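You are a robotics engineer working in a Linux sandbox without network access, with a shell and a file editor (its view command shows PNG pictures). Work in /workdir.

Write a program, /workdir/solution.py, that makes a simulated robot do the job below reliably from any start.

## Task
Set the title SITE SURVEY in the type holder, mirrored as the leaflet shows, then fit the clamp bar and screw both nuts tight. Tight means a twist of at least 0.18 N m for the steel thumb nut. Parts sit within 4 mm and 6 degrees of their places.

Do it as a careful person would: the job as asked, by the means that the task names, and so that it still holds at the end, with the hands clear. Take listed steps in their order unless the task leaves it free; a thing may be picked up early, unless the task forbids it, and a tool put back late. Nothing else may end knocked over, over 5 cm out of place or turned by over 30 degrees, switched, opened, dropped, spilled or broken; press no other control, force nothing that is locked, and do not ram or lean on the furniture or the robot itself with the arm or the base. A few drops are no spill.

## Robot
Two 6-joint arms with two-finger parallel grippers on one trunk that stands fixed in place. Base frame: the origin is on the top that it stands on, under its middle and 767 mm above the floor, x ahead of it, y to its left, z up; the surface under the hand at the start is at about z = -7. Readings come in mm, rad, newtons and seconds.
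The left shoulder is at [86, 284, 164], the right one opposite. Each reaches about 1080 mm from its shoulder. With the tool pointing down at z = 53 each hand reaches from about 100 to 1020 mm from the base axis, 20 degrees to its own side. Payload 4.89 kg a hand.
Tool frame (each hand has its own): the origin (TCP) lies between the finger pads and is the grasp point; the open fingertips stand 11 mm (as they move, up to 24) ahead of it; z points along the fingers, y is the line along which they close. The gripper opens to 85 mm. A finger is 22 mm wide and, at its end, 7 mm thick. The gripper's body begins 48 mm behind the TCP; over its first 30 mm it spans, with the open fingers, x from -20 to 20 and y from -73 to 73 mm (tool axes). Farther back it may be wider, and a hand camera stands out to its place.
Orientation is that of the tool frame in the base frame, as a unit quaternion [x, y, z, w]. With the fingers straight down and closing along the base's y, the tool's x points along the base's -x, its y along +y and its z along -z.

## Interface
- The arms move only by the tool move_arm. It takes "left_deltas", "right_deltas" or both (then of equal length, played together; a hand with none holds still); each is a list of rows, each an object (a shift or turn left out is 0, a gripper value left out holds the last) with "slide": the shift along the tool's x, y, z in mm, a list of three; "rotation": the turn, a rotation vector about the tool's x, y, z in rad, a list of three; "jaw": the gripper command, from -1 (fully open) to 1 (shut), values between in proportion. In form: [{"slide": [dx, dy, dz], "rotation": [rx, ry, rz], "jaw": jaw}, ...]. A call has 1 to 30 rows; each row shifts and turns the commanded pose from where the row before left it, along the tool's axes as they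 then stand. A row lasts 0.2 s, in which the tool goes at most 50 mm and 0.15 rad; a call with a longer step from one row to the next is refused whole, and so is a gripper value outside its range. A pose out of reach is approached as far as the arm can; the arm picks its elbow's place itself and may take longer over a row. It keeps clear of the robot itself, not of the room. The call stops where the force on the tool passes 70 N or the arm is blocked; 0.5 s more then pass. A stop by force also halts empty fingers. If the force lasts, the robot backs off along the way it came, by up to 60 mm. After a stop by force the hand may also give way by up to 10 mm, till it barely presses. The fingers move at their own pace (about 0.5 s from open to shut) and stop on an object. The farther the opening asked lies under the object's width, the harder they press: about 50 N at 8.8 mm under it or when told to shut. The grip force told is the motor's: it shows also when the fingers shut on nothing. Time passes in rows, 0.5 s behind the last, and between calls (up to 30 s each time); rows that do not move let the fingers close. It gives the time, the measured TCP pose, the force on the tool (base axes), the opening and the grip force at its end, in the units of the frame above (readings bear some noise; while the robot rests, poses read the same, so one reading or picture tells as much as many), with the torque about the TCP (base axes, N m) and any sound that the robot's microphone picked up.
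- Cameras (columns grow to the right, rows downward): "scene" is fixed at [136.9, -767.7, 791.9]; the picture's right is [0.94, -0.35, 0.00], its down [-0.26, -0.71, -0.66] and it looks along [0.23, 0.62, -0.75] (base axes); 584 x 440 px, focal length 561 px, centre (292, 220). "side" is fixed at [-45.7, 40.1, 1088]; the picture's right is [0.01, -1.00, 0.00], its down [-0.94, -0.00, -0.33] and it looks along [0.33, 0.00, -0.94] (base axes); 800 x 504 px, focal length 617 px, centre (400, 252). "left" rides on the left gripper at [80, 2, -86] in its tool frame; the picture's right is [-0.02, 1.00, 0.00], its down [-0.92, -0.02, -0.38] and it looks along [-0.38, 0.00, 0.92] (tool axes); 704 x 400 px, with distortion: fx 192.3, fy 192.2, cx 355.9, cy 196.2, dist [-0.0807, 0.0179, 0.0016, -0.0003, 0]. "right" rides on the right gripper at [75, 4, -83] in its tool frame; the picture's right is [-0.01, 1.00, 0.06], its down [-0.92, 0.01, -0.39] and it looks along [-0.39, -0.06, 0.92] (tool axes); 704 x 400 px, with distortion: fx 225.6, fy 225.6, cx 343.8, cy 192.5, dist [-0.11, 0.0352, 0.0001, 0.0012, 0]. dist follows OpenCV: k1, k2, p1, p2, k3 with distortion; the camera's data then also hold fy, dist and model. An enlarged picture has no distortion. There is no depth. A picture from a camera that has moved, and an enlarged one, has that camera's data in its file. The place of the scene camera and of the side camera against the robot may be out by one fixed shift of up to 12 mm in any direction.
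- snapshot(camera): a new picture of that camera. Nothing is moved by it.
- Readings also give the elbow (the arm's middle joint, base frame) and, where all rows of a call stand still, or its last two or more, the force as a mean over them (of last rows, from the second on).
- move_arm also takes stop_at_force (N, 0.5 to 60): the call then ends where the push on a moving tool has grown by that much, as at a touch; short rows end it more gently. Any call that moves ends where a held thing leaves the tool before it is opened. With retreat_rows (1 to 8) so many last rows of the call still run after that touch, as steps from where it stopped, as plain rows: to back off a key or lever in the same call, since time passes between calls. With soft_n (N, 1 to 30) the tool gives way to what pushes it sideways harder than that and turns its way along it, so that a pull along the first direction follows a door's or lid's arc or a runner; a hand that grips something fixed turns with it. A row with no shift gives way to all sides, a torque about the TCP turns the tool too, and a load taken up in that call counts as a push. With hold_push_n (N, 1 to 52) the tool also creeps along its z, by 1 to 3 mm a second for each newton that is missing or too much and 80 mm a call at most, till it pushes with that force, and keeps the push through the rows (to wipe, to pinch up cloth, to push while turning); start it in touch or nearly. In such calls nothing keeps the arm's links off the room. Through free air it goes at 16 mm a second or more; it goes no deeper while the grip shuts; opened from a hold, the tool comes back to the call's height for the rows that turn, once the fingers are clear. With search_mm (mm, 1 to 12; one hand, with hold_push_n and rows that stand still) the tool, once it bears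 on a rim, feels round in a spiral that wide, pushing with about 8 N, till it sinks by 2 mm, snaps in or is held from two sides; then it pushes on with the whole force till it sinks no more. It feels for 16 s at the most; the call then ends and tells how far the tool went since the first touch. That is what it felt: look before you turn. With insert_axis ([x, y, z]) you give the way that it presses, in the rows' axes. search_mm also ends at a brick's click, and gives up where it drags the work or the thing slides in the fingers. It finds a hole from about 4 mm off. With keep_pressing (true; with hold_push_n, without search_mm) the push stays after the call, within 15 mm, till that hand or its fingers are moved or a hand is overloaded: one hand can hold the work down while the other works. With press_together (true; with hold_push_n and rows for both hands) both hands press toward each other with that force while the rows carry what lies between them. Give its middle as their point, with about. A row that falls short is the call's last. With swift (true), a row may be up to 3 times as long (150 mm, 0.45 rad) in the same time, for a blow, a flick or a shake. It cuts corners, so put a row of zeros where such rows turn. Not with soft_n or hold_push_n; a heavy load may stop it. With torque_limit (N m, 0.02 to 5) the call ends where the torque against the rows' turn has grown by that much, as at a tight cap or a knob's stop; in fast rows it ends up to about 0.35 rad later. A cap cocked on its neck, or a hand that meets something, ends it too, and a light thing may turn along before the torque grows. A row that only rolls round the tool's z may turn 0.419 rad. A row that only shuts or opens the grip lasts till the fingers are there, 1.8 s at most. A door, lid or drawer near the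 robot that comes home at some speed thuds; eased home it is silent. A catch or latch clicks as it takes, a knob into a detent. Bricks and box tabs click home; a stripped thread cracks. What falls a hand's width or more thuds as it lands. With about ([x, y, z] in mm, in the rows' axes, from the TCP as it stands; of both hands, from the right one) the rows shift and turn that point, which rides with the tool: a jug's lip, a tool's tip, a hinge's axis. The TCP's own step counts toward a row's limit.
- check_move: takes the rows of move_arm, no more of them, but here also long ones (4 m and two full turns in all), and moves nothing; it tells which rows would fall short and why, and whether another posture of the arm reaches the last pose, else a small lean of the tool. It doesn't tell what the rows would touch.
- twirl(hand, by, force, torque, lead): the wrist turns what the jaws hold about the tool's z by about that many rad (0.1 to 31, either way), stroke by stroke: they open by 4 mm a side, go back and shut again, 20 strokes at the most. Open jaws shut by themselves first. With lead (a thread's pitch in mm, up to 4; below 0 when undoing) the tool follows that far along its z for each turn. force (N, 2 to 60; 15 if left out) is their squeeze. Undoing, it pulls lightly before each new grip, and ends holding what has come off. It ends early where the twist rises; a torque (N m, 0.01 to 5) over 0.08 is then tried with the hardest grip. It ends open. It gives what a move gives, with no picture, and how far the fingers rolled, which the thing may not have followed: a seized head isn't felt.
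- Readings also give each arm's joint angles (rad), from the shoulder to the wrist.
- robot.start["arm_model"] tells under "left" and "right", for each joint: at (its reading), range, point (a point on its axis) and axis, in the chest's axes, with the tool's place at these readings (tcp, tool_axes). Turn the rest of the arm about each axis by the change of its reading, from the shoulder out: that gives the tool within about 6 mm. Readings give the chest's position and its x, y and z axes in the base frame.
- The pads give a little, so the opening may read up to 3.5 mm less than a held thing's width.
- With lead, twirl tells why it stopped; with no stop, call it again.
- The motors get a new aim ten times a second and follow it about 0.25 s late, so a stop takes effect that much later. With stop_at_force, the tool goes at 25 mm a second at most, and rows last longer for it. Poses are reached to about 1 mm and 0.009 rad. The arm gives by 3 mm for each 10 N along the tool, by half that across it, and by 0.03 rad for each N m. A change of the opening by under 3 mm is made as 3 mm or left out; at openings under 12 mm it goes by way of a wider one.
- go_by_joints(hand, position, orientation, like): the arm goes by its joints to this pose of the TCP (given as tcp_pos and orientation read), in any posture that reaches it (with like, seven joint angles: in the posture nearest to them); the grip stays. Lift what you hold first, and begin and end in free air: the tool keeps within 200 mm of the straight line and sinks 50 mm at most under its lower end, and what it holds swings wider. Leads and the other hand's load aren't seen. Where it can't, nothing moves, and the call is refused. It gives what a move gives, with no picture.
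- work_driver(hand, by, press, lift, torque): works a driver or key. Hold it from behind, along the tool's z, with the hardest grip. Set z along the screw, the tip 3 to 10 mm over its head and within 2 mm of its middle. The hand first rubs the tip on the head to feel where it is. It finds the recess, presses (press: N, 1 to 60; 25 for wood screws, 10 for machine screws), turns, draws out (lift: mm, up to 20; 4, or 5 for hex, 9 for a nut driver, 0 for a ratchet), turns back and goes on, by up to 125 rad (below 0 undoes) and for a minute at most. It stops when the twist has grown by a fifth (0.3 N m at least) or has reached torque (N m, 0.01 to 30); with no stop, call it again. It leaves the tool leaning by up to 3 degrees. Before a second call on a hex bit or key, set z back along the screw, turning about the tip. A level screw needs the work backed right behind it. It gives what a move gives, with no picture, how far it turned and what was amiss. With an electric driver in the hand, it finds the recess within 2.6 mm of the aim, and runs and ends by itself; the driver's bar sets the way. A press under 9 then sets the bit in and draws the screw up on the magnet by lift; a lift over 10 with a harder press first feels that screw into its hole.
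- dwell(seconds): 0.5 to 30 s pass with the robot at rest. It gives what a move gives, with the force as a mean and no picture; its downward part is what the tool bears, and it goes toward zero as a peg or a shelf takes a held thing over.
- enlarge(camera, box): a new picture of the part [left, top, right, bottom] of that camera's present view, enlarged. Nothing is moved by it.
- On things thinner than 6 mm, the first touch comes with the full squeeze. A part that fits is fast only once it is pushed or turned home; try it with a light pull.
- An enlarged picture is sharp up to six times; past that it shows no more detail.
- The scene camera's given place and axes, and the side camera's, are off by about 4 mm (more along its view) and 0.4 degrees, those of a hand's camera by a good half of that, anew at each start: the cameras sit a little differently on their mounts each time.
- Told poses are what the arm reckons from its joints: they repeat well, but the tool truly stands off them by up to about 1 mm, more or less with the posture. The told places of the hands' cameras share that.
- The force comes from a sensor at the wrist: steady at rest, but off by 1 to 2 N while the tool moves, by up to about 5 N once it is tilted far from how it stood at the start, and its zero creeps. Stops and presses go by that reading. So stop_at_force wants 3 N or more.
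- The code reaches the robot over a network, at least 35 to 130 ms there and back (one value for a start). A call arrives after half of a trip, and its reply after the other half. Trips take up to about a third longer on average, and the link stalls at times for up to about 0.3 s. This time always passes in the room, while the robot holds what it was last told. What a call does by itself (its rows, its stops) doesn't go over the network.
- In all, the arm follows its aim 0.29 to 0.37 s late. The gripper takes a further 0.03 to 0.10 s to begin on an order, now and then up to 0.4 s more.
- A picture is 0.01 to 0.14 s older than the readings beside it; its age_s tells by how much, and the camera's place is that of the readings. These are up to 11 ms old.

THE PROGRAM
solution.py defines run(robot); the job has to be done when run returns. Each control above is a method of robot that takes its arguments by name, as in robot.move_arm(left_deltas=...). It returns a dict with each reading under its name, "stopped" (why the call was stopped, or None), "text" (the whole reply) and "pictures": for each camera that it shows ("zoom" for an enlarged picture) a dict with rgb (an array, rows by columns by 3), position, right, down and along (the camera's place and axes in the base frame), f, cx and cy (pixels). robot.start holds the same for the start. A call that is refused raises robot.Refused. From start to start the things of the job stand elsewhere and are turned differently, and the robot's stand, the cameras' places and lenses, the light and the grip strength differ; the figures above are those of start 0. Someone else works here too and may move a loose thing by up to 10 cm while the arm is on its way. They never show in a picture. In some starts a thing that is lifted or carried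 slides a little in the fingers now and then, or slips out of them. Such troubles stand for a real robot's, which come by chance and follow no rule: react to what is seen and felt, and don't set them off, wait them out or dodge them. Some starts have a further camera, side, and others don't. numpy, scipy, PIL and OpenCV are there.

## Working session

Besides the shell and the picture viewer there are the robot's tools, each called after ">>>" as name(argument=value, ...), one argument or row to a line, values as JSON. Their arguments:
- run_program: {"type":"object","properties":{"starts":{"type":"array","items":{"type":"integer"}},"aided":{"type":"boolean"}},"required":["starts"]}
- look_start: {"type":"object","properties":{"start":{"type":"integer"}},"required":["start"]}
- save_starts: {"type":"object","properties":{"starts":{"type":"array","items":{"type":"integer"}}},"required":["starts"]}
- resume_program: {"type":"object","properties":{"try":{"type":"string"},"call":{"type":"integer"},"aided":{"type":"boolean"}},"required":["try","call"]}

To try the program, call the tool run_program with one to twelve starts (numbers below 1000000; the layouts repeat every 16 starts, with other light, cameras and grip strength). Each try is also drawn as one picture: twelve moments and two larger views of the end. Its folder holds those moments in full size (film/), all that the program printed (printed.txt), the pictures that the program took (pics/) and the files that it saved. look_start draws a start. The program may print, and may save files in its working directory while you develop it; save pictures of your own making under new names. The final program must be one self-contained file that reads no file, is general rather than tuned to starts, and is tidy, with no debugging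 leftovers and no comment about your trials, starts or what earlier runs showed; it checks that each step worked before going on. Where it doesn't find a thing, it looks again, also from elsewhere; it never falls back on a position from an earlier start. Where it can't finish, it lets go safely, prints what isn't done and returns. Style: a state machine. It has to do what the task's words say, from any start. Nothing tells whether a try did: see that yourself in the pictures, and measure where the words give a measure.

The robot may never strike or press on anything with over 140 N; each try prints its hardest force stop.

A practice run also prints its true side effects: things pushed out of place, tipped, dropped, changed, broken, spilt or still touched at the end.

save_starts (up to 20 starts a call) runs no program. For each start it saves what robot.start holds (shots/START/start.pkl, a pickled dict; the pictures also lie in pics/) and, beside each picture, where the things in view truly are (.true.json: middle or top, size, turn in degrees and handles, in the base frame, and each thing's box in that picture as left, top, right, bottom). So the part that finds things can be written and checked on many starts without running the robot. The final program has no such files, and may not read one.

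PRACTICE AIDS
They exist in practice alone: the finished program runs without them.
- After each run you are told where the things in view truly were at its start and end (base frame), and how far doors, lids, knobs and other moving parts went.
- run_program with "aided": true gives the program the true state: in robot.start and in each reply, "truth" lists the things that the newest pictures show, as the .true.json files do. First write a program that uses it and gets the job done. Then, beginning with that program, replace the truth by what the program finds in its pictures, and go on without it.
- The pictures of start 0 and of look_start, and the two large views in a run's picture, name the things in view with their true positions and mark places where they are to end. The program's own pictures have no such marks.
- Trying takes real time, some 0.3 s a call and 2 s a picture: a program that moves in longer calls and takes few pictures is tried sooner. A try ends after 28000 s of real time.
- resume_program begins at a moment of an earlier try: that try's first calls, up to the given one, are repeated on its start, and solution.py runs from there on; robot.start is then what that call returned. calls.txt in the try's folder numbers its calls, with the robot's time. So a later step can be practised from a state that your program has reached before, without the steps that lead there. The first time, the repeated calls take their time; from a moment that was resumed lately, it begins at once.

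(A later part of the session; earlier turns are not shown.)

>>> resume_program(
  try="026_start1026",
  call=726,
  aided=true,
)

```text
start 1026: the program ran to its end; ended at 1212 s after 114 calls; force stops 0; side effects: the hand isn't clear of th nut2; picture: runs/028_start1026/film.png
truly, at the start (base frame, mm): type holder middle [369.0, -101.0, 7.0], turned 176.0 degrees; brass letter s middle [307.0, 337.0, 11.0], turned -84.0 degrees; brass letter i middle [481.0, -230.0, 11.0], turned -85.0 degrees; brass letter t middle [459.0, 241.0, 5.0], turned -43.0 degrees; brass letter e middle [290.0, 129.0, 11.0], turned 107.0 degrees; brass space middle [393.0, -200.0, 9.0], turned 51.0 degrees; brass letter s middle [472.0, 183.0, 5.0], turned -20.0 degrees; brass letter u middle [200.0, 91.0, 2.0], turned 51.0 degrees; brass letter r middle [188.0, -256.0, 5.0], turned -143.0 degrees; brass letter v middle [163.0, 154.0, 5.0], turned -121.0 degrees; brass letter e middle [345.0, -247.0, 11.0], turned -30.0 degrees; brass letter y middle [326.0, 198.0, 11.0], turned 79.0 degrees; clamp bar middle [346.0, -420.0, 8.0], turned 120.0 degrees; steel thumb nut middle [290.0, -215.0, 5.0], turned -40.0 degrees; steel thumb nut middle [464.0, -295.0, 5.0], turned 108.0 degrees; type leaflet middle [635.0, -50.0, 130.0], turned -93.0 degrees
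truly, at the end (base frame, mm): type holder middle [345.0, -134.0, 7.0], turned 157.0 degrees; brass letter s middle [277.0, -113.0, 15.0], turned 157.0 degrees; brass letter i middle [287.0, -118.0, 15.0], turned 157.0 degrees; brass letter t middle [298.0, -122.0, 15.0], turned 157.0 degrees; brass letter e middle [311.0, -127.0, 15.0], turned 157.0 degrees; brass space middle [322.0, -132.0, 14.0], turned -23.0 degrees; brass letter s middle [332.0, -136.0, 15.0], turned 157.0 degrees; brass letter u middle [345.0, -142.0, 15.0], turned 157.0 degrees; brass letter r middle [360.0, -148.0, 15.0], turned 157.0 degrees; brass letter v middle [375.0, -154.0, 15.0], turned 157.0 degrees; brass letter e middle [389.0, -160.0, 15.0], turned 157.0 degrees; brass letter y middle [403.0, -166.0, 15.0], turned 157.0 degrees; clamp bar middle [350.0, -121.0, 16.0], turned 157.0 degrees; steel thumb nut middle [291.0, -222.0, 5.0], turned -43.0 degrees; steel thumb nut middle [252.0, -80.0, 20.0], turned 47.0 degrees; clamp board middle [346.0, -308.0, 0.0], turned -94.0 degrees
open [-0.01, -0.01, -0.02, -0.01]
shut [-0.25, -0.14, 0.0, -0.1] 84.8 [-0.1, 0.7, -0.1]
-0.03 -0.21/262/167 -0.08/264/168 -0.17/265/168 -0.17/267/168 -0.05/269/168 -0.17/270/168 -0.07/272/168 -0.14/274/168 -0.13/276/168 0.03/277/168 -0.09/279/168 0.00/281/168 0.03/283/168 -0.03/284/168
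0.03 0.00/283/168 0.02/281/168 0.04/280/168 0.07/278/168 0.01/276/168 0.10/275/168 0.08/273/168 0.14/271/168 0.18/270/168 0.20/268/168 0.16/266/168 0.19/264/168 0.19/263/168 0.06/262/167 0.28/261/167 0.26/260/166 0.27/258/166 0.27/258/165 0.30/257/164 0.29/257/163 0.12/256/162 0.27/255/161 0.28/254/161 0.30/253/160 0.22/252/160 0.26/251/159 0.28/251/158 0.27/250/157
open [-0.04, -0.03, -0.04, -0.04]
-1 [-0.01, -0.02]
0 [-0.04, -0.03]
1 [-0.04, -0.04]
2 [-0.02, -0.02]
```

```bash
cd /workdir/dev && wc -l s*_*.py && cat s6_job.py
```

```text
   244 s0_head.py
   135 s1_parts.py
   233 s2_vision.py
   130 s2b_pieces.py
   191 s2c_survey.py
   197 s3_arm.py
   173 s4_plan.py
   407 s5_bench.py
   421 s6_job.py
  2168 solution_022.py
  4299 total


# ---------------------------------------------------------------- the job

TORQUE, SLIPPERY_TORQUE, PITCH, MOST_TURNS = 0.28, 0.22, 1.0, 10
MOST_SETBACKS, MOST_SURVEYS, MOST_PICKS = 14, 7, 16


class State(Enum):
    PREPARE = auto()
    SURVEY = auto()
    CHOOSE = auto()
    PICK = auto()
    PUT_DOWN = auto()
    SET_PIECE = auto()
    FIT_BAR = auto()
    PLACE_NUT = auto()
    START_NUT = auto()
    TIGHTEN = auto()
    VERIFY = auto()
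    RECOVER = auto()
    RECHECK = auto()
    REVIEW = auto()
    GIVE_UP = auto()
    LEAVE = auto()
    END = auto()


class Job:
    """The state machine. Each state is a method that returns the next state or raises a Setback.

    part is the part in work as it was last known on the desk; load is the same part in the
    tool's frame while the fingers hold it. tally counts what has been tried for the present seat.
    """

    def __init__(self, robot):
        self.bench = Bench(robot)
        self.part = self.load = self.grasp = self.free_force = None
        self.tally = Counter()
        self.surveys = 0
        self.shaken = False
        self.amiss = []

    def run(self):
        state = State.PREPARE
        while state is not State.END:
            self.tally[state] += 1
            try:
                state = getattr(self, state.name.lower())()
            except Setback as setback:
                print(f"{state.name}: {setback}.")
                state = self.after_setback(state)
        undone = self.amiss + [name for name, _ in SEATS[self.bench.seated:]]
        print("Not in place: " + ", ".join(map(words_for, undone)) if undone else "The title is set and clamped.")

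    def after_setback(self, state):
        self.tally["setbacks"] += 1
        self.shaken = True
        if state is State.LEAVE:
            return State.END
        if state in (State.GIVE_UP, State.REVIEW):
            return State.LEAVE
        if self.tally["setbacks"] > MOST_SETBACKS:
            return State.GIVE_UP
        return State.PREPARE if state is State.PREPARE else State.RECOVER

    @property
    def arm(self):
        return self.bench.arm

    @property
    def seat(self):
        return self.bench.seat(self.bench.seated)

    @property
    def carried(self):
        return self.load.at(self.arm.pose @ self.load.pose)

    def over_seat(self, x, y, z):
        """The tool's pose that holds the load so far from its seat, along the holder's axes."""
        return self.seat.pose @ Pose(pos=(x, y, z)) @ self.load.pose.inverse()

    def off_seat(self, part):
        return self.seat.pose.inverse()(part.pose.pos)

    def sits(self, part):
        """Whether the part lies in the present seat."""
        off = np.abs(self.off_seat(part))
        angle = min(degrees_between(alike.pose.rot, self.seat.pose.rot) for alike in variants(part))
        if part.name == "nut":
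            angle = degrees_between(part.up, Z)
        return np.all(off < (2.6, 1.6, 1.6)) and angle < 4

    def on_stud(self, part):
        off = self.off_seat(part)
        return part.name == "nut" and np.hypot(*off[:2]) < 2 and off[2] < 7 and degrees_between(part.up, Z) < 5

    def release(self):
        """Lets go of the load and backs the hand off."""
        self.part, self.load = levelled(self.carried), None
        self.arm.grip(self.grasp.width + 9)
        self.back_off()

    def back_off(self):
        """Draws the hand away along its fingers, or else straight up."""
        for way in (-self.arm.pose.rot[:, 2], Z):
            with suppress(Setback):
                return self.arm.move(self.arm.pose.shifted(HOVER * way), step=15)

    # -------------------------------- finding the parts

    def prepare(self):
        """Draws both hands back level, under whatever hangs over the desk, and parks them."""
        self.bench.arms.reverse()
        for arm in self.bench.arms:
            arm.move(arm.pose.shifted(X * min(0.0, 400 - arm.pose.pos[0])), arm.park, opening=OPEN)
        return State.SURVEY

    def survey(self):
        """Maps the desk and looks for what is missing, each time from other stations and farther out."""
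        bench = self.bench
        if self.tally[State.SURVEY] > MOST_SURVEYS:
            return State.GIVE_UP
        self.surveys += 1
        bench.scan(shift=(-30, 0, 30)[self.surveys % 3])
        margin = 50 * (self.tally[State.SURVEY] - 1)
        if bench.holder is None:
            bench.find_holder(margin)
        if bench.holder:
            bench.find_parts(margin)
        return State.CHOOSE

    def choose(self):
        bench = self.bench
        if bench.holder and bench.seated == len(SEATS):
            return State.REVIEW
        parts = [part for part in bench.loose if bench.holder and part.name == self.seat.name]
        if not parts or self.tally[State.PICK] > 5 * self.tally[State.SURVEY] + 4:
            return State.SURVEY
        placed = [part for part in parts if self.sits(part) or self.on_stud(part)]
        self.part = placed[0] if placed else parts[0 if self.tally["setbacks"] % 4 == 3 else -1]
        if self.part.name != "nut" and self.sits(self.part):
            bench.loose.remove(self.part)
            return self.next_seat()
        return State.PICK if self.tally[State.PICK] < MOST_PICKS else State.GIVE_UP

    def next_seat(self):
        self.bench.seated += 1
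        self.bench.failed_poses.clear()
        self.tally.clear()
        self.part = None
        return State.CHOOSE

    # -------------------------------- handling

    def pick(self):
        bench, part = self.bench, self.part
        grasp = self.grasp = bench.plan_grasp(part, may_shift=not self.on_stud(part))
        arm = bench.use(grasp.arm)
        bench.travel(grasp.tool.backed(HOVER), grasp.opening)

        views = bench.pictures_of(grasp.part)
        up = np.abs(grasp.part.up)
        others = [thing for thing in bench.things_near(part.middle, 130) if thing is not part]
        seen = track(grasp.part, views, (*2 * (1 - up), *2 * up), 4 * (1 - up), 3 * up, others)
        if not sure_of(seen, views):
            raise Setback(f"the {words_for(part.name)} is not where it was")

        tool = seen.pose @ grasp.hold
        bench.failed_poses.append(tool)
        self.reach_down(tool, seen.corners[:, 2].max())
        arm.grip(grasp.width - 12)
        if not self.has_load():
            raise Setback(f"the fingers did not close on the {words_for(part.name)}")
        bench.loose.remove(part)
        self.load = replace(seen.at(arm.pose.inverse() @ seen.pose), views=())
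        if grasp.rest is None and self.on_stud(seen):
            return State.TIGHTEN
        arm.move(arm.pose.shifted(HOVER * Z), step=15)
        bench.failed_poses.pop()
        if grasp.rest is not None:
            return State.PUT_DOWN
        return {"bar": State.FIT_BAR, "nut": State.PLACE_NUT}.get(part.name, State.SET_PIECE)

    def reach_down(self, tool, top):
        """Brings the open fingers down beside a part; for a mere shift it will do if they get under its top."""
        arm, grasp = self.arm, self.grasp
        arm.move(tool.backed(25))
        free = arm.force
        with suppress(Contact):
            arm.move(tool, step=5, stop_at_force=7)
            if arm.force[2] < free[2] + 3:
                tip, tolerance = tip_ahead(grasp.width) * Z, 0.5 if grasp.rest is None else 1.5
                return arm.settle(tool, tool.backed(2.5), tip[None], tolerance, tries=5)
        if grasp.rest is None or arm.bodies(arm.pose, arm.gap)[0].corners[:, 2].min() > top - 3.5:
            raise Setback("the fingers met something on their way down")
        arm.move(arm.pose.shifted(2 * Z))

    def has_load(self):
        return -3.5 < self.arm.gap - self.grasp.width < 2.0

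    def see_load(self, views):
        """Measures how the load sits in the fingers; returns whether it is still as it was taken."""
        taken, tool, axes = self.carried, self.arm.pose, np.abs(self.load.pose.rot)
        seen = refit(taken, views, (*(1.6, 1.1, 0.4) @ axes, *(1.0, 2.0, 1.0) @ axes))
        lenience = max(0, self.tally[State.PUT_DOWN] - 1)
        shift = abs((seen.middle - taken.middle) @ tool.rot[:, 0])
        firm = seen.score > 0.76 - 0.04 * lenience and shift < 1.3 + 0.25 * lenience
        if not firm:
            slid = taken.at(taken.pose.shifted(-4 * Z))
            angles = (0, 20, 5) if taken.name == "bar" else (0, 28, 0)
            seen = best_of([seen, locate(slid, views, (7, 1, 8) @ axes, angles @ axes)])
        if not (self.has_load() and sure_of(seen, views)):
            raise Setback(f"the {words_for(seen.name)} does not show in the fingers")
        self.load = seen.at(tool.inverse() @ seen.pose)
        return firm

    def retake(self):
        print(f"The {words_for(self.load.name)} sits badly in the fingers and is taken anew.")
        return State.PUT_DOWN

    def put_down(self):
        """Stands the load on a clear patch of the desk, to take it anew."""
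        bench, arm = self.bench, self.arm
        tool = bench.plan_rest(self.load, Z if self.grasp.rest is None else self.grasp.rest)
        bench.travel(tool.shifted(HOVER * Z), load=self.load)
        placed = self.load.at(tool @ self.load.pose)
        with suppress(Setback):
            self.see_load(bench.pictures_of(self.carried))
        if not self.has_load():
            raise Setback(f"the {words_for(self.load.name)} has left the fingers")
        bench.failed_poses.append(arm.pose)
        placed = placed.turned(swing(nearest_rest(arm, self.load, placed.up), placed.up))
        tool = placed.pose @ self.load.pose.inverse()
        arm.move(tool.shifted(16 * Z), step=5, stop_at_force=7)
        if not arm.touch(tool.shifted(-10 * Z), force=4):
            raise Setback(f"the {words_for(self.load.name)} does not meet the desk")
        bench.failed_poses.pop()
        self.release()
        bench.loose.append(self.part)
        return State.RECHECK

    def set_piece(self):
        """Lowers the piece short of the fence and of its neighbour, then slides it up to both."""
        bench, arm = self.bench, self.arm
        station = self.over_seat(0, 0, HOVER) @ Pose(pos=-40 * X)
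        bench.travel(station if bench.seat_cost(arm, station) < 3 else self.over_seat(0, 0, 75), load=self.load)
        bench.track_holder([arm.picture(self.seat.middle, 55)], self.carried)
        arm.move(self.over_seat(-3, -1.3, 36))
        if not self.see_load([arm.picture(self.carried.middle, 24)]):
            return self.retake()
        if arm.bodies(self.over_seat(0, 0, 0), self.grasp.width)[0].distance(bench.obstacles().points).min() < 0.2:
            return self.retake()

        above_stop = (FENCE_TOP - FLOOR) * self.load.scale + 2
        short = -0.2 if bench.seated == len(TITLE) - 1 else -2.5
        arm.move(self.over_seat(-3, -1.3, 28), self.over_seat(-3, -1.3, above_stop + 3),
                 self.over_seat(short, -1.3, above_stop), step=5, stop_at_force=9)
        arm.move(self.over_seat(short, -1.3, 6.5), self.over_seat(short, 0.3, 5.5), self.over_seat(short, 0.3, 1.2),
                 step=2, stop_at_force=9)
        for push in (0.6, 1.2, 1.8):
            if arm.touch(self.over_seat(push, 0, 0.6), force=9) or self.off_seat(self.carried)[0] > 0.1:
                break
        if self.off_seat(self.carried)[2] > 2.2:
            raise Setback(f"the {words_for(self.load.name)} does not go down into the channel")
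        self.release()
        return State.VERIFY

    def fit_bar(self):
        """Lowers the bar past the tops of the letters, then lines it up with the studs and slips it on."""
        bench, arm = self.bench, self.arm
        bench.travel(self.over_seat(0, 0, 42), load=self.load)
        views = [arm.picture(np.vstack([body.world([[60 * end, 0, 0], [128 * end, 25, 0], [128 * end, -25, 0]])
                                        for body in (self.carried, bench.holder)]), 8) for end in (-1, 1)]
        self.see_load(views)
        bench.track_holder(views, self.carried)
        stud_height = (STUD_TOP - LEDGE) * self.load.scale
        run_up, above = (self.over_seat(0, y, stud_height + 2.5) for y in (-3, -0.1))
        arm.move(run_up.shifted(12 * Z), run_up, above, step=5, stop_at_force=9)
        arm.settle(above, run_up, self.load.world(STUDS * (1, 0, 0)), 0.4, tries=12)
        arm.touch(self.over_seat(0, 0, -0.5), force=9)
        if 2.5 < self.off_seat(self.carried)[2] < stud_height + 2:
            with suppress(Contact):
                arm.play([{}] * 3, hold_push_n=8, search_mm=2)
        if self.off_seat(self.carried)[2] > 2.5:
            raise Setback("the clamp bar does not go over the studs")
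        self.release()
        return State.VERIFY

    def plan_strokes(self):
        cost, rot, stroke = self.bench.strokes(self.arm, self.seat.pose(self.grasp.hold.pos))
        if cost == np.inf:
            raise Setback("there is no room to turn the hand")
        return rot, stroke

    def place_nut(self):
        """Sets the nut on the top of its stud."""
        bench, arm = self.bench, self.arm
        rot, _ = self.plan_strokes()

        def above_stud(height):
            top = bench.holder.world(np.r_[SEATS[bench.seated][1][:2], STUD_TOP])
            return Pose(rot, top + height * Z - rot @ self.load.pose.pos)

        bench.travel(above_stud(28), load=self.load)
        views = [arm.picture([self.carried.middle, self.seat.middle], 35)]
        firm = self.see_load(views)
        if not firm or np.hypot(*self.load.pose.pos[:2]) > 1.1 or degrees_between(self.load.up, -Z) > 3:
            return self.retake()
        bench.track_holder(views, self.carried)
        self.free_force = arm.force
        with suppress(Contact):
            arm.move(above_stud(2.5), step=5, stop_at_force=9)
            arm.settle(above_stud(2.5), above_stud(5), self.load.pose.pos[None], 0.4, tries=6)
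            arm.touch(above_stud(-6), force=3.5)
        if not -4.5 < arm.pose.pos[2] - above_stud(0).pos[2] < 8:
            raise Setback("the thumb nut does not meet the stud")
        return State.START_NUT

    def start_nut(self):
        """Turns the nut into the thread under a light push, and tries it with a light pull."""
        arm = self.arm
        _, stroke = self.plan_strokes()
        with suppress(Contact):
            arm.move(arm.pose @ Pose(turn(Z, stroke)), hold_push_n=5)
        arm.play([{"slide": [0, 0, -2.5]}] * 2)
        pull = self.free_force[2] - arm.force[2]
        arm.play([{"slide": [0, 0, 3.5]}])
        if pull < 2:
            raise Setback("the thumb nut has not caught the thread")
        return State.TIGHTEN

    def tighten(self):
        """Runs the nut down stroke by stroke, till the wrist feels the torque; a third go asks for less."""
        arm, torque = self.arm, TORQUE if self.tally[State.TIGHTEN] < 3 else SLIPPERY_TORQUE
        self.part, self.load = self.carried, None
        rot, stroke = self.plan_strokes()
        home = Pose(rot, self.seat.pose(self.grasp.hold.pos))
        height = min(arm.pose.pos[2] - home.pos[2], (STUD_TOP - LEDGE - BAR_THICKNESS) * self.part.scale)
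        for turned in range(0, 360 * MOST_TURNS, stroke):
            arm.grip(self.grasp.width + 8)
            arm.move(home.shifted(max(0.0, height - PITCH * turned / 360) * Z))
            reply = arm.call("twirl", hand=arm.name, by=float(np.radians(stroke)), lead=PITCH, torque=torque)
            if reply["stopped"]:
                break
        self.back_off()
        if "rose to the torque" not in (reply["stopped"] or ""):
            raise Setback(f"the thumb nut did not come tight ({reply['stopped']})")
        return State.VERIFY

    def verify(self):
        """Checks by sight that the part sits in its seat."""
        bench = self.bench
        self.part = self.seat
        bench.track_holder(bench.pictures_of(self.seat, 30), self.seat)
        seat = self.seat
        views = bench.pictures_of(seat)
        seen = track(seat, views, (2, 2, 0.3, 0.5, 0.5, 1), (4, 4, 0), (0, 0, 4), bench.things_near(seat.middle, 130))
        if not (sure_of(seen, views) and self.sits(seen)):
            raise Setback(f"the {words_for(seat.name)} does not show in its seat")
        return self.next_seat()

    # -------------------------------- setbacks, and the end

    def recover(self):
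        """Frees the hand; a part that it still holds is put down."""
        arm = self.arm
        if self.load and not self.has_load():
            fallen = self.carried
            self.part, self.load = fallen.at(fallen.pose.shifted(Z * (self.bench.desk - fallen.pose.pos[2]))), None
        if self.load:
            rise = self.bench.desk + HOVER + 10 - self.carried.corners[:, 2].min()
            arm.move(arm.pose.shifted(max(rise, 5) * Z), step=15)
            return State.PUT_DOWN
        if self.grasp and arm.gap < OPEN - 5:
            arm.grip(max(arm.gap + 4, self.grasp.opening))
        if arm.pose.pos[2] < self.bench.desk + 75:
            self.back_off()
        return State.RECHECK

    def recheck(self):
        """Looks anew at the part in work and at the holder; what is not found is left to a survey."""
        bench, part = self.bench, self.part
        if part and bench.holder:
            bench.inspect(part)
        self.part = None
        if self.shaken and bench.holder:
            bench.inspect_holder(bench.holder)
        self.shaken = False
        return State.CHOOSE

    def review(self):
        """Looks the finished work over once more."""
        bench = self.bench
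        views = bench.views_along(bench.holder) + [bench.look(bench.holder.middle, 55, [])]
        bench.track_holder(views)
        parts = bench.seated_parts()
        for part in parts:
            others = [bench.holder, *(other for other in parts if other is not part)]
            nearest = sorted(views, key=lambda view: np.linalg.norm(view.tool.pos - part.middle))[:3]
            seen = [track(part, [view], (2, 1, 0.3, 1, 1, 1), (3, 3, 0), (0, 0, 0), others) for view in nearest]
            if best_of(seen).score < 0.45:
                self.amiss.append(part.name)
        return State.LEAVE

    def give_up(self):
        if self.load and self.has_load():
            self.put_down()
        return State.LEAVE

    def leave(self):
        if self.load and self.has_load():
            drop = self.carried.corners[:, 2].min() - self.bench.desk
            self.arm.touch(self.arm.pose.shifted(-(drop + 3) * Z), force=4)
            self.release()
        self.bench.travel(self.arm.park, OPEN)
        return State.END


def run(robot):
    Job(robot).run()
```

```bash
cd /workdir/dev && cat s5_bench.py
```

```text
# ---------------------------------------------------------------- what is on the desk, and getting about on it

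SCALES = np.arange(0.88, 1.13, 0.015)
SURE_FIT = {"holder": 0.45, "bar": 0.5, "nut": 0.6}


def sure_of(body, views):
    """Whether a fitted body really is what the views show."""
    if body.name in WIDTHS:
        return body.score > 0.65 and likeness(body, views) > -0.03
    return body.score > SURE_FIT[body.name]


class Bench:
    """What the robot knows about the desk. One arm works at a time while the other is parked.

    seated counts the seats that are filled and loose lists the parts that lie about. blanks are
    places that were inspected in vain, and failed_poses those of the tool that led to a setback.
    """

    def __init__(self, robot):
        readings = dict(robot.start)
        self.arms = [Arm(robot, name, readings) for name in ("left", "right")]
        for arm, other in itertools.permutations(self.arms):
            arm.neighbour = other.links(other.park)
        self.desk = -7.0
        self.scale = None
        self.fixed = stand_points(self.arms)
        self.survey = None
        self.holder = None
        self.seated = 0
        self.loose = []
        self.blanks = []
        self.failed_poses = []

    def seat(self, index):
        """The part that belongs in this seat, as it would sit there."""
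        name, place = SEATS[index]
        return Body(name, shape_of(name), Pose(self.holder.pose.rot, self.holder.world(place)), self.scale)

    def seated_parts(self):
        return [self.seat(index) for index in range(self.seated)]

    def things(self):
        return self.loose + ([self.holder, *self.seated_parts()] if self.holder else [])

    def things_near(self, point, radius):
        return [thing for thing in self.things() if thing.distance(point)[0] < radius]

    def missing(self):
        """How many of each part are still needed and not found."""
        return Counter(name for name, _ in SEATS[self.seated:]) - Counter(part.name for part in self.loose)

    def obstacles(self, things=None):
        things = self.things() if things is None else things
        return Obstacles(np.vstack([self.fixed, *(thing.points for thing in things)]), self.desk)

    def distrust(self, pose):
        """The cost of trying a pose that is like one that failed."""
        return sum(8 * np.exp(-degrees_between(pose.rot, failed.rot) / 30 - np.linalg.norm(pose.pos - failed.pos) / 30)
                   for failed in self.failed_poses)

    # -------------------------------- moving

    def use(self, arm):
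        if arm is not self.arm:
            self.travel(self.arm.park, OPEN)
            self.arm = arm
        return arm

    def routes(self, start, goal):
        """Lists of poses on the way, from the most direct to the most roundabout."""
        arm = self.arm

        def aside(pose, height, radius):
            outward = across(pose.pos - arm.base, Z)
            rise = max(0.0, self.desk + height - pose.pos[2])
            pos = pose.pos + rise * Z + unit(outward) * max(0.0, radius - np.linalg.norm(outward))
            return arm.posed(pos, pose.rot[:, 2], arm.roll(pose))

        yield []
        for height in (0, 100, 130, 180):
            middle = np.array([360, 150 * arm.side, self.desk + max(height, 80)])
            hub = [arm.posed(middle, -Z, arm.roll(pose)) for pose in (start, goal)]
            for radius, stops in ((0, []), (290, []), (350, []), (0, hub), (290, hub)):
                yield [aside(start, height, 0), aside(start, height, radius), *stops,
                       aside(goal, height, radius), aside(goal, height, 0)]

    def travel(self, goal, opening=None, load=None):
        """Takes the working arm to the goal by a way that is clear and that it can follow."""
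        arm, obstacles, start = self.arm, self.obstacles(), self.arm.pose

        def room(pose):
            return obstacles.room_to_pass(arm, pose, opening or arm.gap, load)

        enough, tight = min(14, room(start) - 1, room(goal) - 1), []
        for route in self.routes(start, goal):
            path = arm.path([*route, goal])
            if all(arm.reaches(pose, -3) for pose in path[1:]):
                least = min(map(room, path))
                if least < enough:
                    tight.append((least, path))
                elif arm.can_follow(path):
                    return arm.follow(path, opening)
        for least, path in sorted(tight, key=lambda pair: -pair[0]):
            if least > min(2, enough - 3) and arm.can_follow(path):
                return arm.follow(path, opening)
        self.failed_poses.append(goal)
        raise Setback(f"the {arm.name} arm has no clear way")

    # -------------------------------- looking

    def scan(self, shift):
        """Maps the desk from a row of stations high above it, set off by shift (mm)."""
        views = []
        for arm in sorted(self.arms, key=lambda arm: arm is not self.arm):
            self.use(arm)
            rot = upright(-90 * arm.side, 12)
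            for y in arm.side * (np.arange(510, -60, -90) + shift):
                self.travel(Pose(rot, np.array([380 - abs(shift), y, 330]) - rot @ arm.mount.pos), OPEN)
                arm.calibrate()
                for span in ((90, 400), (400, 790)):
                    views.append(arm.picture([(x, y + side, 0) for x in span for side in (-95, 95)], 0))
        self.survey = Survey(views, self.desk + 15)
        self.fixed = np.vstack([stand_points(self.arms), tall_things(self.survey)])
        self.survey.rule_out(self.fixed, 12)

    def look(self, point, radius, earlier):
        """A close view of the point, from another direction than the earlier views."""
        obstacles, options = self.obstacles(), []
        for arm, lean, height in itertools.product(self.arms, (0, 18, 34), (65, 115)):
            axis = turn(np.cross(Z, point - arm.base), lean) @ -Z
            for roll in range(-150, 151, 30):
                pose = arm.posed(point - height * axis, axis, roll)
                sight = pose(arm.mount.pos) - point
                novelty = min([38, *(degrees_between(sight, view.eye - point) for view in earlier)])
                effort = degrees_between(arm.pose.rot, pose.rot) / 90 + lean / 8 + height / 12
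                options.append((effort - novelty / 4 + self.arm_cost(arm, point), (arm, pose)))

        def surcharge(option):
            arm, pose = option
            if not arm.reaches(pose, 4):
                return np.inf
            return crowding(obstacles.room(arm, pose, OPEN) - 6) + self.distrust(pose)

        choice = cheapest(options, surcharge)
        if choice is None:
            raise Setback("no hand gets to look there")
        arm = self.use(choice[0])
        self.travel(choice[1], OPEN)
        return arm.picture(point, radius)

    def arm_cost(self, arm, point):
        beyond = -arm.side * point[1]
        return np.inf if beyond > 230 else max(0.0, beyond - 60) / 40 + 3.0 * (arm is not self.arm)

    def inspect_piece(self, guess):
        """Looks at the place from more and more sides till it is clear what piece lies there, if any."""
        place = guess.middle
        views, others = [self.look(place, 32, [])], self.things_near(place, 40)
        while len(views) < 4:
            views.append(self.look(place, 30, views))
            piece = identify(views, place, self.scale, others)
            marks, yellow = likeness(piece, views), yellowness(piece)
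            if marks < 0.2 and (piece.score < 0.38 + 0.05 * len(views) or yellow < 0.08):
                return None
            if piece.score > 0.62 and marks > 0.2 or piece.name == " " and piece.score > 0.85 and len(views) > 2:
                break
            place = (place + piece.middle) / 2
        if piece.corners[:, 2].min() < self.desk - 5 or any(other.distance(piece.middle)[0] < 2 for other in others):
            return None
        clear = piece.score > 0.76 and yellow > 0.6 if piece.name == " " else piece.score > 0.62 and marks > 0.035
        return piece if clear else replace(piece, name="unknown")

    def inspect_nut(self, guess):
        views, others = [], self.things_near(guess.middle, 40)
        for _ in range(2):
            views.append(self.look(guess.middle, 30, views))
        nut = locate(guess, views, (10, 10, 10), (4, 4, 0), others)
        if nut.score < 0.6:
            nut = best_of([nut, locate(guess, views, (10, 10, 10), (30, 30, 0), others)])
        nut = rated(levelled(nut), views, others)
        return nut if sure_of(nut, views) else None

    def views_along(self, body):
        """Close views of both ends of the holder or the bar, or as near to them as a hand gets."""
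        views = []
        for end in sorted((-1, 1), key=lambda end: -self.arm.side * body.world(end * X)[1]):
            point = body.world(body.shape.middle + 88 * end * X)
            if min(np.linalg.norm(across(point - arm.base, Z)) for arm in self.arms) < 150:
                point = body.middle
            for index in range(2):
                views.append(self.look(point, 55, views[len(views) - index:]))
        return views

    def inspect_bar(self, guess):
        views, others = self.views_along(guess), self.things_near(guess.middle, 140)
        bar = locate(guess, views, (8, 10, 12), (35, 5, 2.5), others)
        bars = [rated(bar, views, others) for bar in (bar, locate(bar, views, (50, 2, 4), (3, 1, 1), others))]
        bar = best_of(bars)
        return replace(bar, views=()) if bar.score > 0.63 else None

    def inspect_holder(self, guess):
        """Finds the holder near the guess; the first look also settles its size and the height of the desk."""
        self.holder = guess
        views, others = self.views_along(guess), self.seated_parts()
        if self.scale is None:
            sizes = [search(replace(guess, scale=scale).turned(turn(Z, yaw)), views, 2.0, (10, 10, 14), (0, 0, 2.5))
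                     for scale in SCALES for yaw in (0, 180)]
            sizes = [locate(sized, views, (3, 3, 3), (0, 0, 1), growth=0.015) for sized in ranked(sizes)[:6]]
            holder = best_of([rated(replace(sized, shape=HOLDER_ENDS), views) for sized in sizes])
            found = holder.score > 0.66
        else:
            holder = rated(locate(guess, views, (8, 8, 0), (0, 0, 4), others), views, others)
            found = sure_of(holder, views)
        self.holder = replace(holder, shape=HOLDER) if found else None
        if found:
            self.desk, self.scale = holder.pose.pos[2], holder.scale

    def inspect(self, guess):
        """Replaces a lead, or what is known of a loose part, by what its place shows now."""
        self.loose = [other for other in self.loose if other is not guess]
        part = {"bar": self.inspect_bar, "nut": self.inspect_nut}.get(guess.name, self.inspect_piece)(guess)
        if part:
            part.views = tuple(view.reduced(part.middle, 2.0) for view in part.views)
            self.loose.append(part)
            self.note(part)
        else:
            self.blanks.append(guess)

    def pictures_of(self, part, margin=0):
        """Views of the part from where the hand is."""
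        if part.name == "bar":
            return [self.arm.picture(part.world([[0, 0, 10], [125 * end, 0, 4]]), 16 + margin / 2) for end in (-1, 1)]
        return [self.arm.picture(part.middle, 24 + margin)]

    def track_holder(self, views, *loads):
        """Follows the holder, which is light enough to slide a little, and the end of the row in it."""
        count, parts = min(self.seated, len(TITLE)), self.seated_parts()
        seen = track(replace(self.holder, shape=holder_with_row(count)), views,
                     (2, 2, 0, 0, 0, 0.7), (6, 6, 0), (0, 0, 4), [*parts[count:], *loads])
        if not sure_of(seen, views):
            raise Setback("the holder is not where it was")
        self.holder = self.holder.at(seen.pose)
        if count == len(TITLE):
            self.holder = refit(self.holder, views, (2.5, 0.6, 0, 0, 0, 0.3), [*parts, *loads])
            studs = replace(self.holder, shape=HOLDER_STUDS)
            studs = refit(studs, views, (1.2, 1.2, 0, 0, 0, 0.3 * (len(views) > 1)), [*parts, *loads])
            if studs.score > 0.6:
                self.holder = self.holder.at(studs.pose)

    def leads(self, name, shape, scales, yaws, count):
        """The places where the survey shows something like this shape."""
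        found, leads = [], []
        for scale in scales:
            for guess in self.survey.matches(Body(name, shape, Pose(pos=(self.desk + 3) * Z), scale), yaws, count):
                found.append(search(guess, self.survey.views_of(guess.points), 1.5, (6, 6, 12), (0, 0, 1.5)))
        for body in ranked(found):
            if all(np.hypot(*(body.middle - lead.middle)[:2]) > 15 for lead in leads):
                leads.append(body)
        return leads

    def likeliest(self, leads, count, margin):
        """The best leads within a margin of the desk's middle; those that were followed in vain count less."""

        def merit(lead):
            vain = sum(blank.name == lead.name and np.hypot(*(blank.middle - lead.middle)[:2]) < 15
                       for blank in self.blanks)
            return lead.score * 0.7 ** (vain + (off_middle(lead.middle) > 0))

        return sorted((lead for lead in leads if off_middle(lead.middle) <= margin), key=merit, reverse=True)[:count]

    def find_holder(self, margin):
        scales = [self.scale] if self.scale else SCALES[::2]
        for lead in self.likeliest(self.leads("holder", HOLDER, scales, range(0, 360, 3), 4), 2, margin):
            self.inspect_holder(lead.at(lead.pose.shifted((self.desk - lead.pose.pos[2]) * Z)))
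            if self.holder:
                return
            self.blanks.append(lead)

    def find_parts(self, margin):
        """Follows the survey's leads to the bar, the nuts and the type pieces that are still missing."""
        scales, pieces_missing = [self.scale], set(TITLE) & set(self.missing())
        if pieces_missing:
            self.loose = [part for part in self.loose if part.name != "unknown"]
        for thing in self.things():
            self.note(thing)
        if "bar" in self.missing():
            self.follow_up(self.likeliest(self.leads("bar", BAR, scales, range(0, 180, 2), 6), 2, margin), {"bar"})
        if "nut" in self.missing():
            self.follow_up(self.likeliest(self.leads("nut", NUT, scales, [0], 24), 6, margin), {"nut"})
        if pieces_missing:
            spots = [spot for spot in self.survey.brass_spots(0.27) if not off_middle(spot.middle)]
            self.follow_up(sorted(spots, key=lambda spot: -self.arm.side * spot.middle[1]))
            self.follow_up(self.likeliest(self.survey.brass_spots(0.12), 8 if margin else 3, margin), set(TITLE))

    def follow_up(self, leads, wanted=None):
        """Inspects the leads, all of them or till nothing of what is wanted is missing."""
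        for lead in leads:
            if wanted and not wanted & set(self.missing()):
                return
            try:
                if lead.name != "unknown" or self.survey.has_brass(lead.middle):
                    self.inspect(lead)
            except Setback as setback:
                print(f"A place could not be inspected: {setback}.")

    def note(self, thing):
        """Keeps a thing that is known from turning up as a lead."""
        if thing is not self.holder:
            self.survey.rule_out(np.vstack([thing.points, (thing.points + thing.middle) / 2]), 6)

    # -------------------------------- choosing

    def seat_cost(self, arm, tool):
        """The cost of working at the holder with the tool at this pose."""
        if not all(arm.reaches(pose, 4) for pose in (tool, tool.backed(HOVER))):
            return np.inf
        return crowding(self.obstacles([]).room(arm, tool, 35))

    def strokes(self, arm, pos):
        """The roomiest way to turn a nut with the tool at pos: its cost, where a stroke starts and its degrees."""
        costs = {yaw: self.seat_cost(arm, Pose(upright(yaw), pos)) for yaw in range(0, 360, 10)}
        options = [(max(costs[(yaw - by) % 360] for by in range(-20, stroke + 30, 10)) + extra
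                    + abs(arm.roll(Pose(upright(yaw), pos)) - arm.roll(arm.pose)) / 400, upright(yaw), stroke)
                   for yaw in costs for stroke, extra in ((130, 0), (90, 2), (50, 5))]
        return min(options, key=lambda option: option[0])

    def grasps(self, part):
        """The ways to take the part toward the next seat, each with a cost."""
        seat, options = self.seat(self.seated), []
        holds, width = seating_holds(part)
        pairs = list(itertools.product(self.arms, holds))
        costs = [self.strokes(arm, seat.pose(hold.pos))[0] if part.name == "nut"
                 else self.seat_cost(arm, seat.pose @ hold) for arm, hold in pairs]
        for (arm, hold), cost in zip(pairs, costs):
            if cost < np.inf and degrees_between(part.up, Z) < 45:
                options += [(cost - min(costs), Grasp(arm, alike, hold, width, width)) for alike in variants(part)]
        for arm, (rest, steps) in itertools.product(self.arms, rests_of(part)):
            options += [(5 * steps + cost, Grasp(arm, part, hold, width, width, rest))
                        for hold, width, cost in shifting_holds(arm, part, rest)]
        return [(cost + extra, replace(grasp, opening=grasp.width + play))
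                for cost, grasp in options for play, extra in ((14, 0.0), (6, 1.0))]

    def grasp_cost(self, grasp, obstacles):
        """The cost of getting the hand to the grasp."""
        arm, tool, hover = grasp.arm, grasp.tool, grasp.tool.backed(HOVER)
        if not (arm.reaches(tool, 4) and arm.reaches(hover, 4)):
            return np.inf
        if arm.bodies(tool, grasp.opening)[0].corners[:, 2].min() < self.desk:
            return np.inf
        stages = (hover, grasp.opening), (tool, grasp.opening), (tool, grasp.width)
        room = min(obstacles.room(arm, pose, gap) for pose, gap in stages)
        return crowding(room) + self.distrust(tool) + self.distrust(hover)

    def plan_grasp(self, part, may_shift):
        obstacles = self.obstacles([thing for thing in self.things() if thing is not part])
        options = [(cost + self.arm_cost(grasp.arm, part.middle) / 2, grasp) for cost, grasp in self.grasps(part)
                   if may_shift or grasp.rest is None]
        grasp = cheapest(options, lambda grasp: self.grasp_cost(grasp, obstacles) + 6 * roughness(grasp))
        if grasp is None:
            raise Setback(f"no hand gets at the {words_for(part.name)}")
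        return grasp

    def plan_rest(self, load, rest):
        """The tool's pose that puts the load on a clear patch of the desk, with the axis rest up.

        The patch and the turn are such that the next grasp there takes the part a step further.
        """
        arm, obstacles, options = self.arm, self.obstacles(), []
        lying = load.at(Pose(swing(nearest_rest(arm, load, rest), Z)))
        lying = lying.at(lying.pose.shifted(-np.r_[lying.middle[:2], lying.corners[:, 2].min()]))
        onward = [grasp for cost, grasp in self.grasps(lying) if grasp.opening > grasp.width + 10
                  and (cost < 2 if rest[2] > 0.7 else grasp.rest[2] > 0.7)]
        spots = at_height(grid(20, 140, 400) + (360, 0), self.desk)
        spots = spots[(np.linalg.norm(across(spots - arm.base, Z), axis=1) > 295) & (arm.side * spots[:, 1] > -120)]
        for yaw in range(0, 360, 30):
            turned = lying.at(Pose(turn(Z, yaw)) @ lying.pose)
            outline = spots[:, None] + turned.points[::7]
            tool = turned.pose @ load.pose.inverse()
            apart = obstacles.tree.query(outline)[0].min(1)
            effort = np.linalg.norm(spots - arm.pose.pos, axis=1) + degrees_between(tool.rot, arm.pose.rot)
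            costs = 12 * self.survey.untidiness(outline).max(1) + 40 * np.exp(-apart / 14) + effort / 200
            options += [(cost, tool.shifted(spot)) for cost, spot in zip(costs, spots)]

        def leads_on(grasp, place):
            grasp = replace(grasp, part=grasp.part.at(place @ grasp.part.pose))
            return (self.arm_cost(grasp.arm, place.pos) < 5 and grasp.arm.reaches(grasp.tool, 14)
                    and self.grasp_cost(grasp, obstacles) < 1)

        def surcharge(tool):
            poses = tool, tool.shifted(HOVER * Z), tool.backed(HOVER)
            if not all(arm.reaches(pose, 10) for pose in poses):
                return np.inf
            cost = crowding(min(obstacles.room(arm, pose, arm.gap + 14) for pose in poses) - 6)
            place = tool @ load.pose @ lying.pose.inverse()
            if cost < np.inf and onward and not any(leads_on(grasp, place) for grasp in onward):
                cost += 4
            return cost + self.distrust(poses[1]) + (abs(arm.roll(tool) - arm.roll(arm.pose)) > 190)

        tool = cheapest(options, surcharge)
        if tool is None:
            raise Setback("there is no clear patch to put a part on")
        return tool
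```

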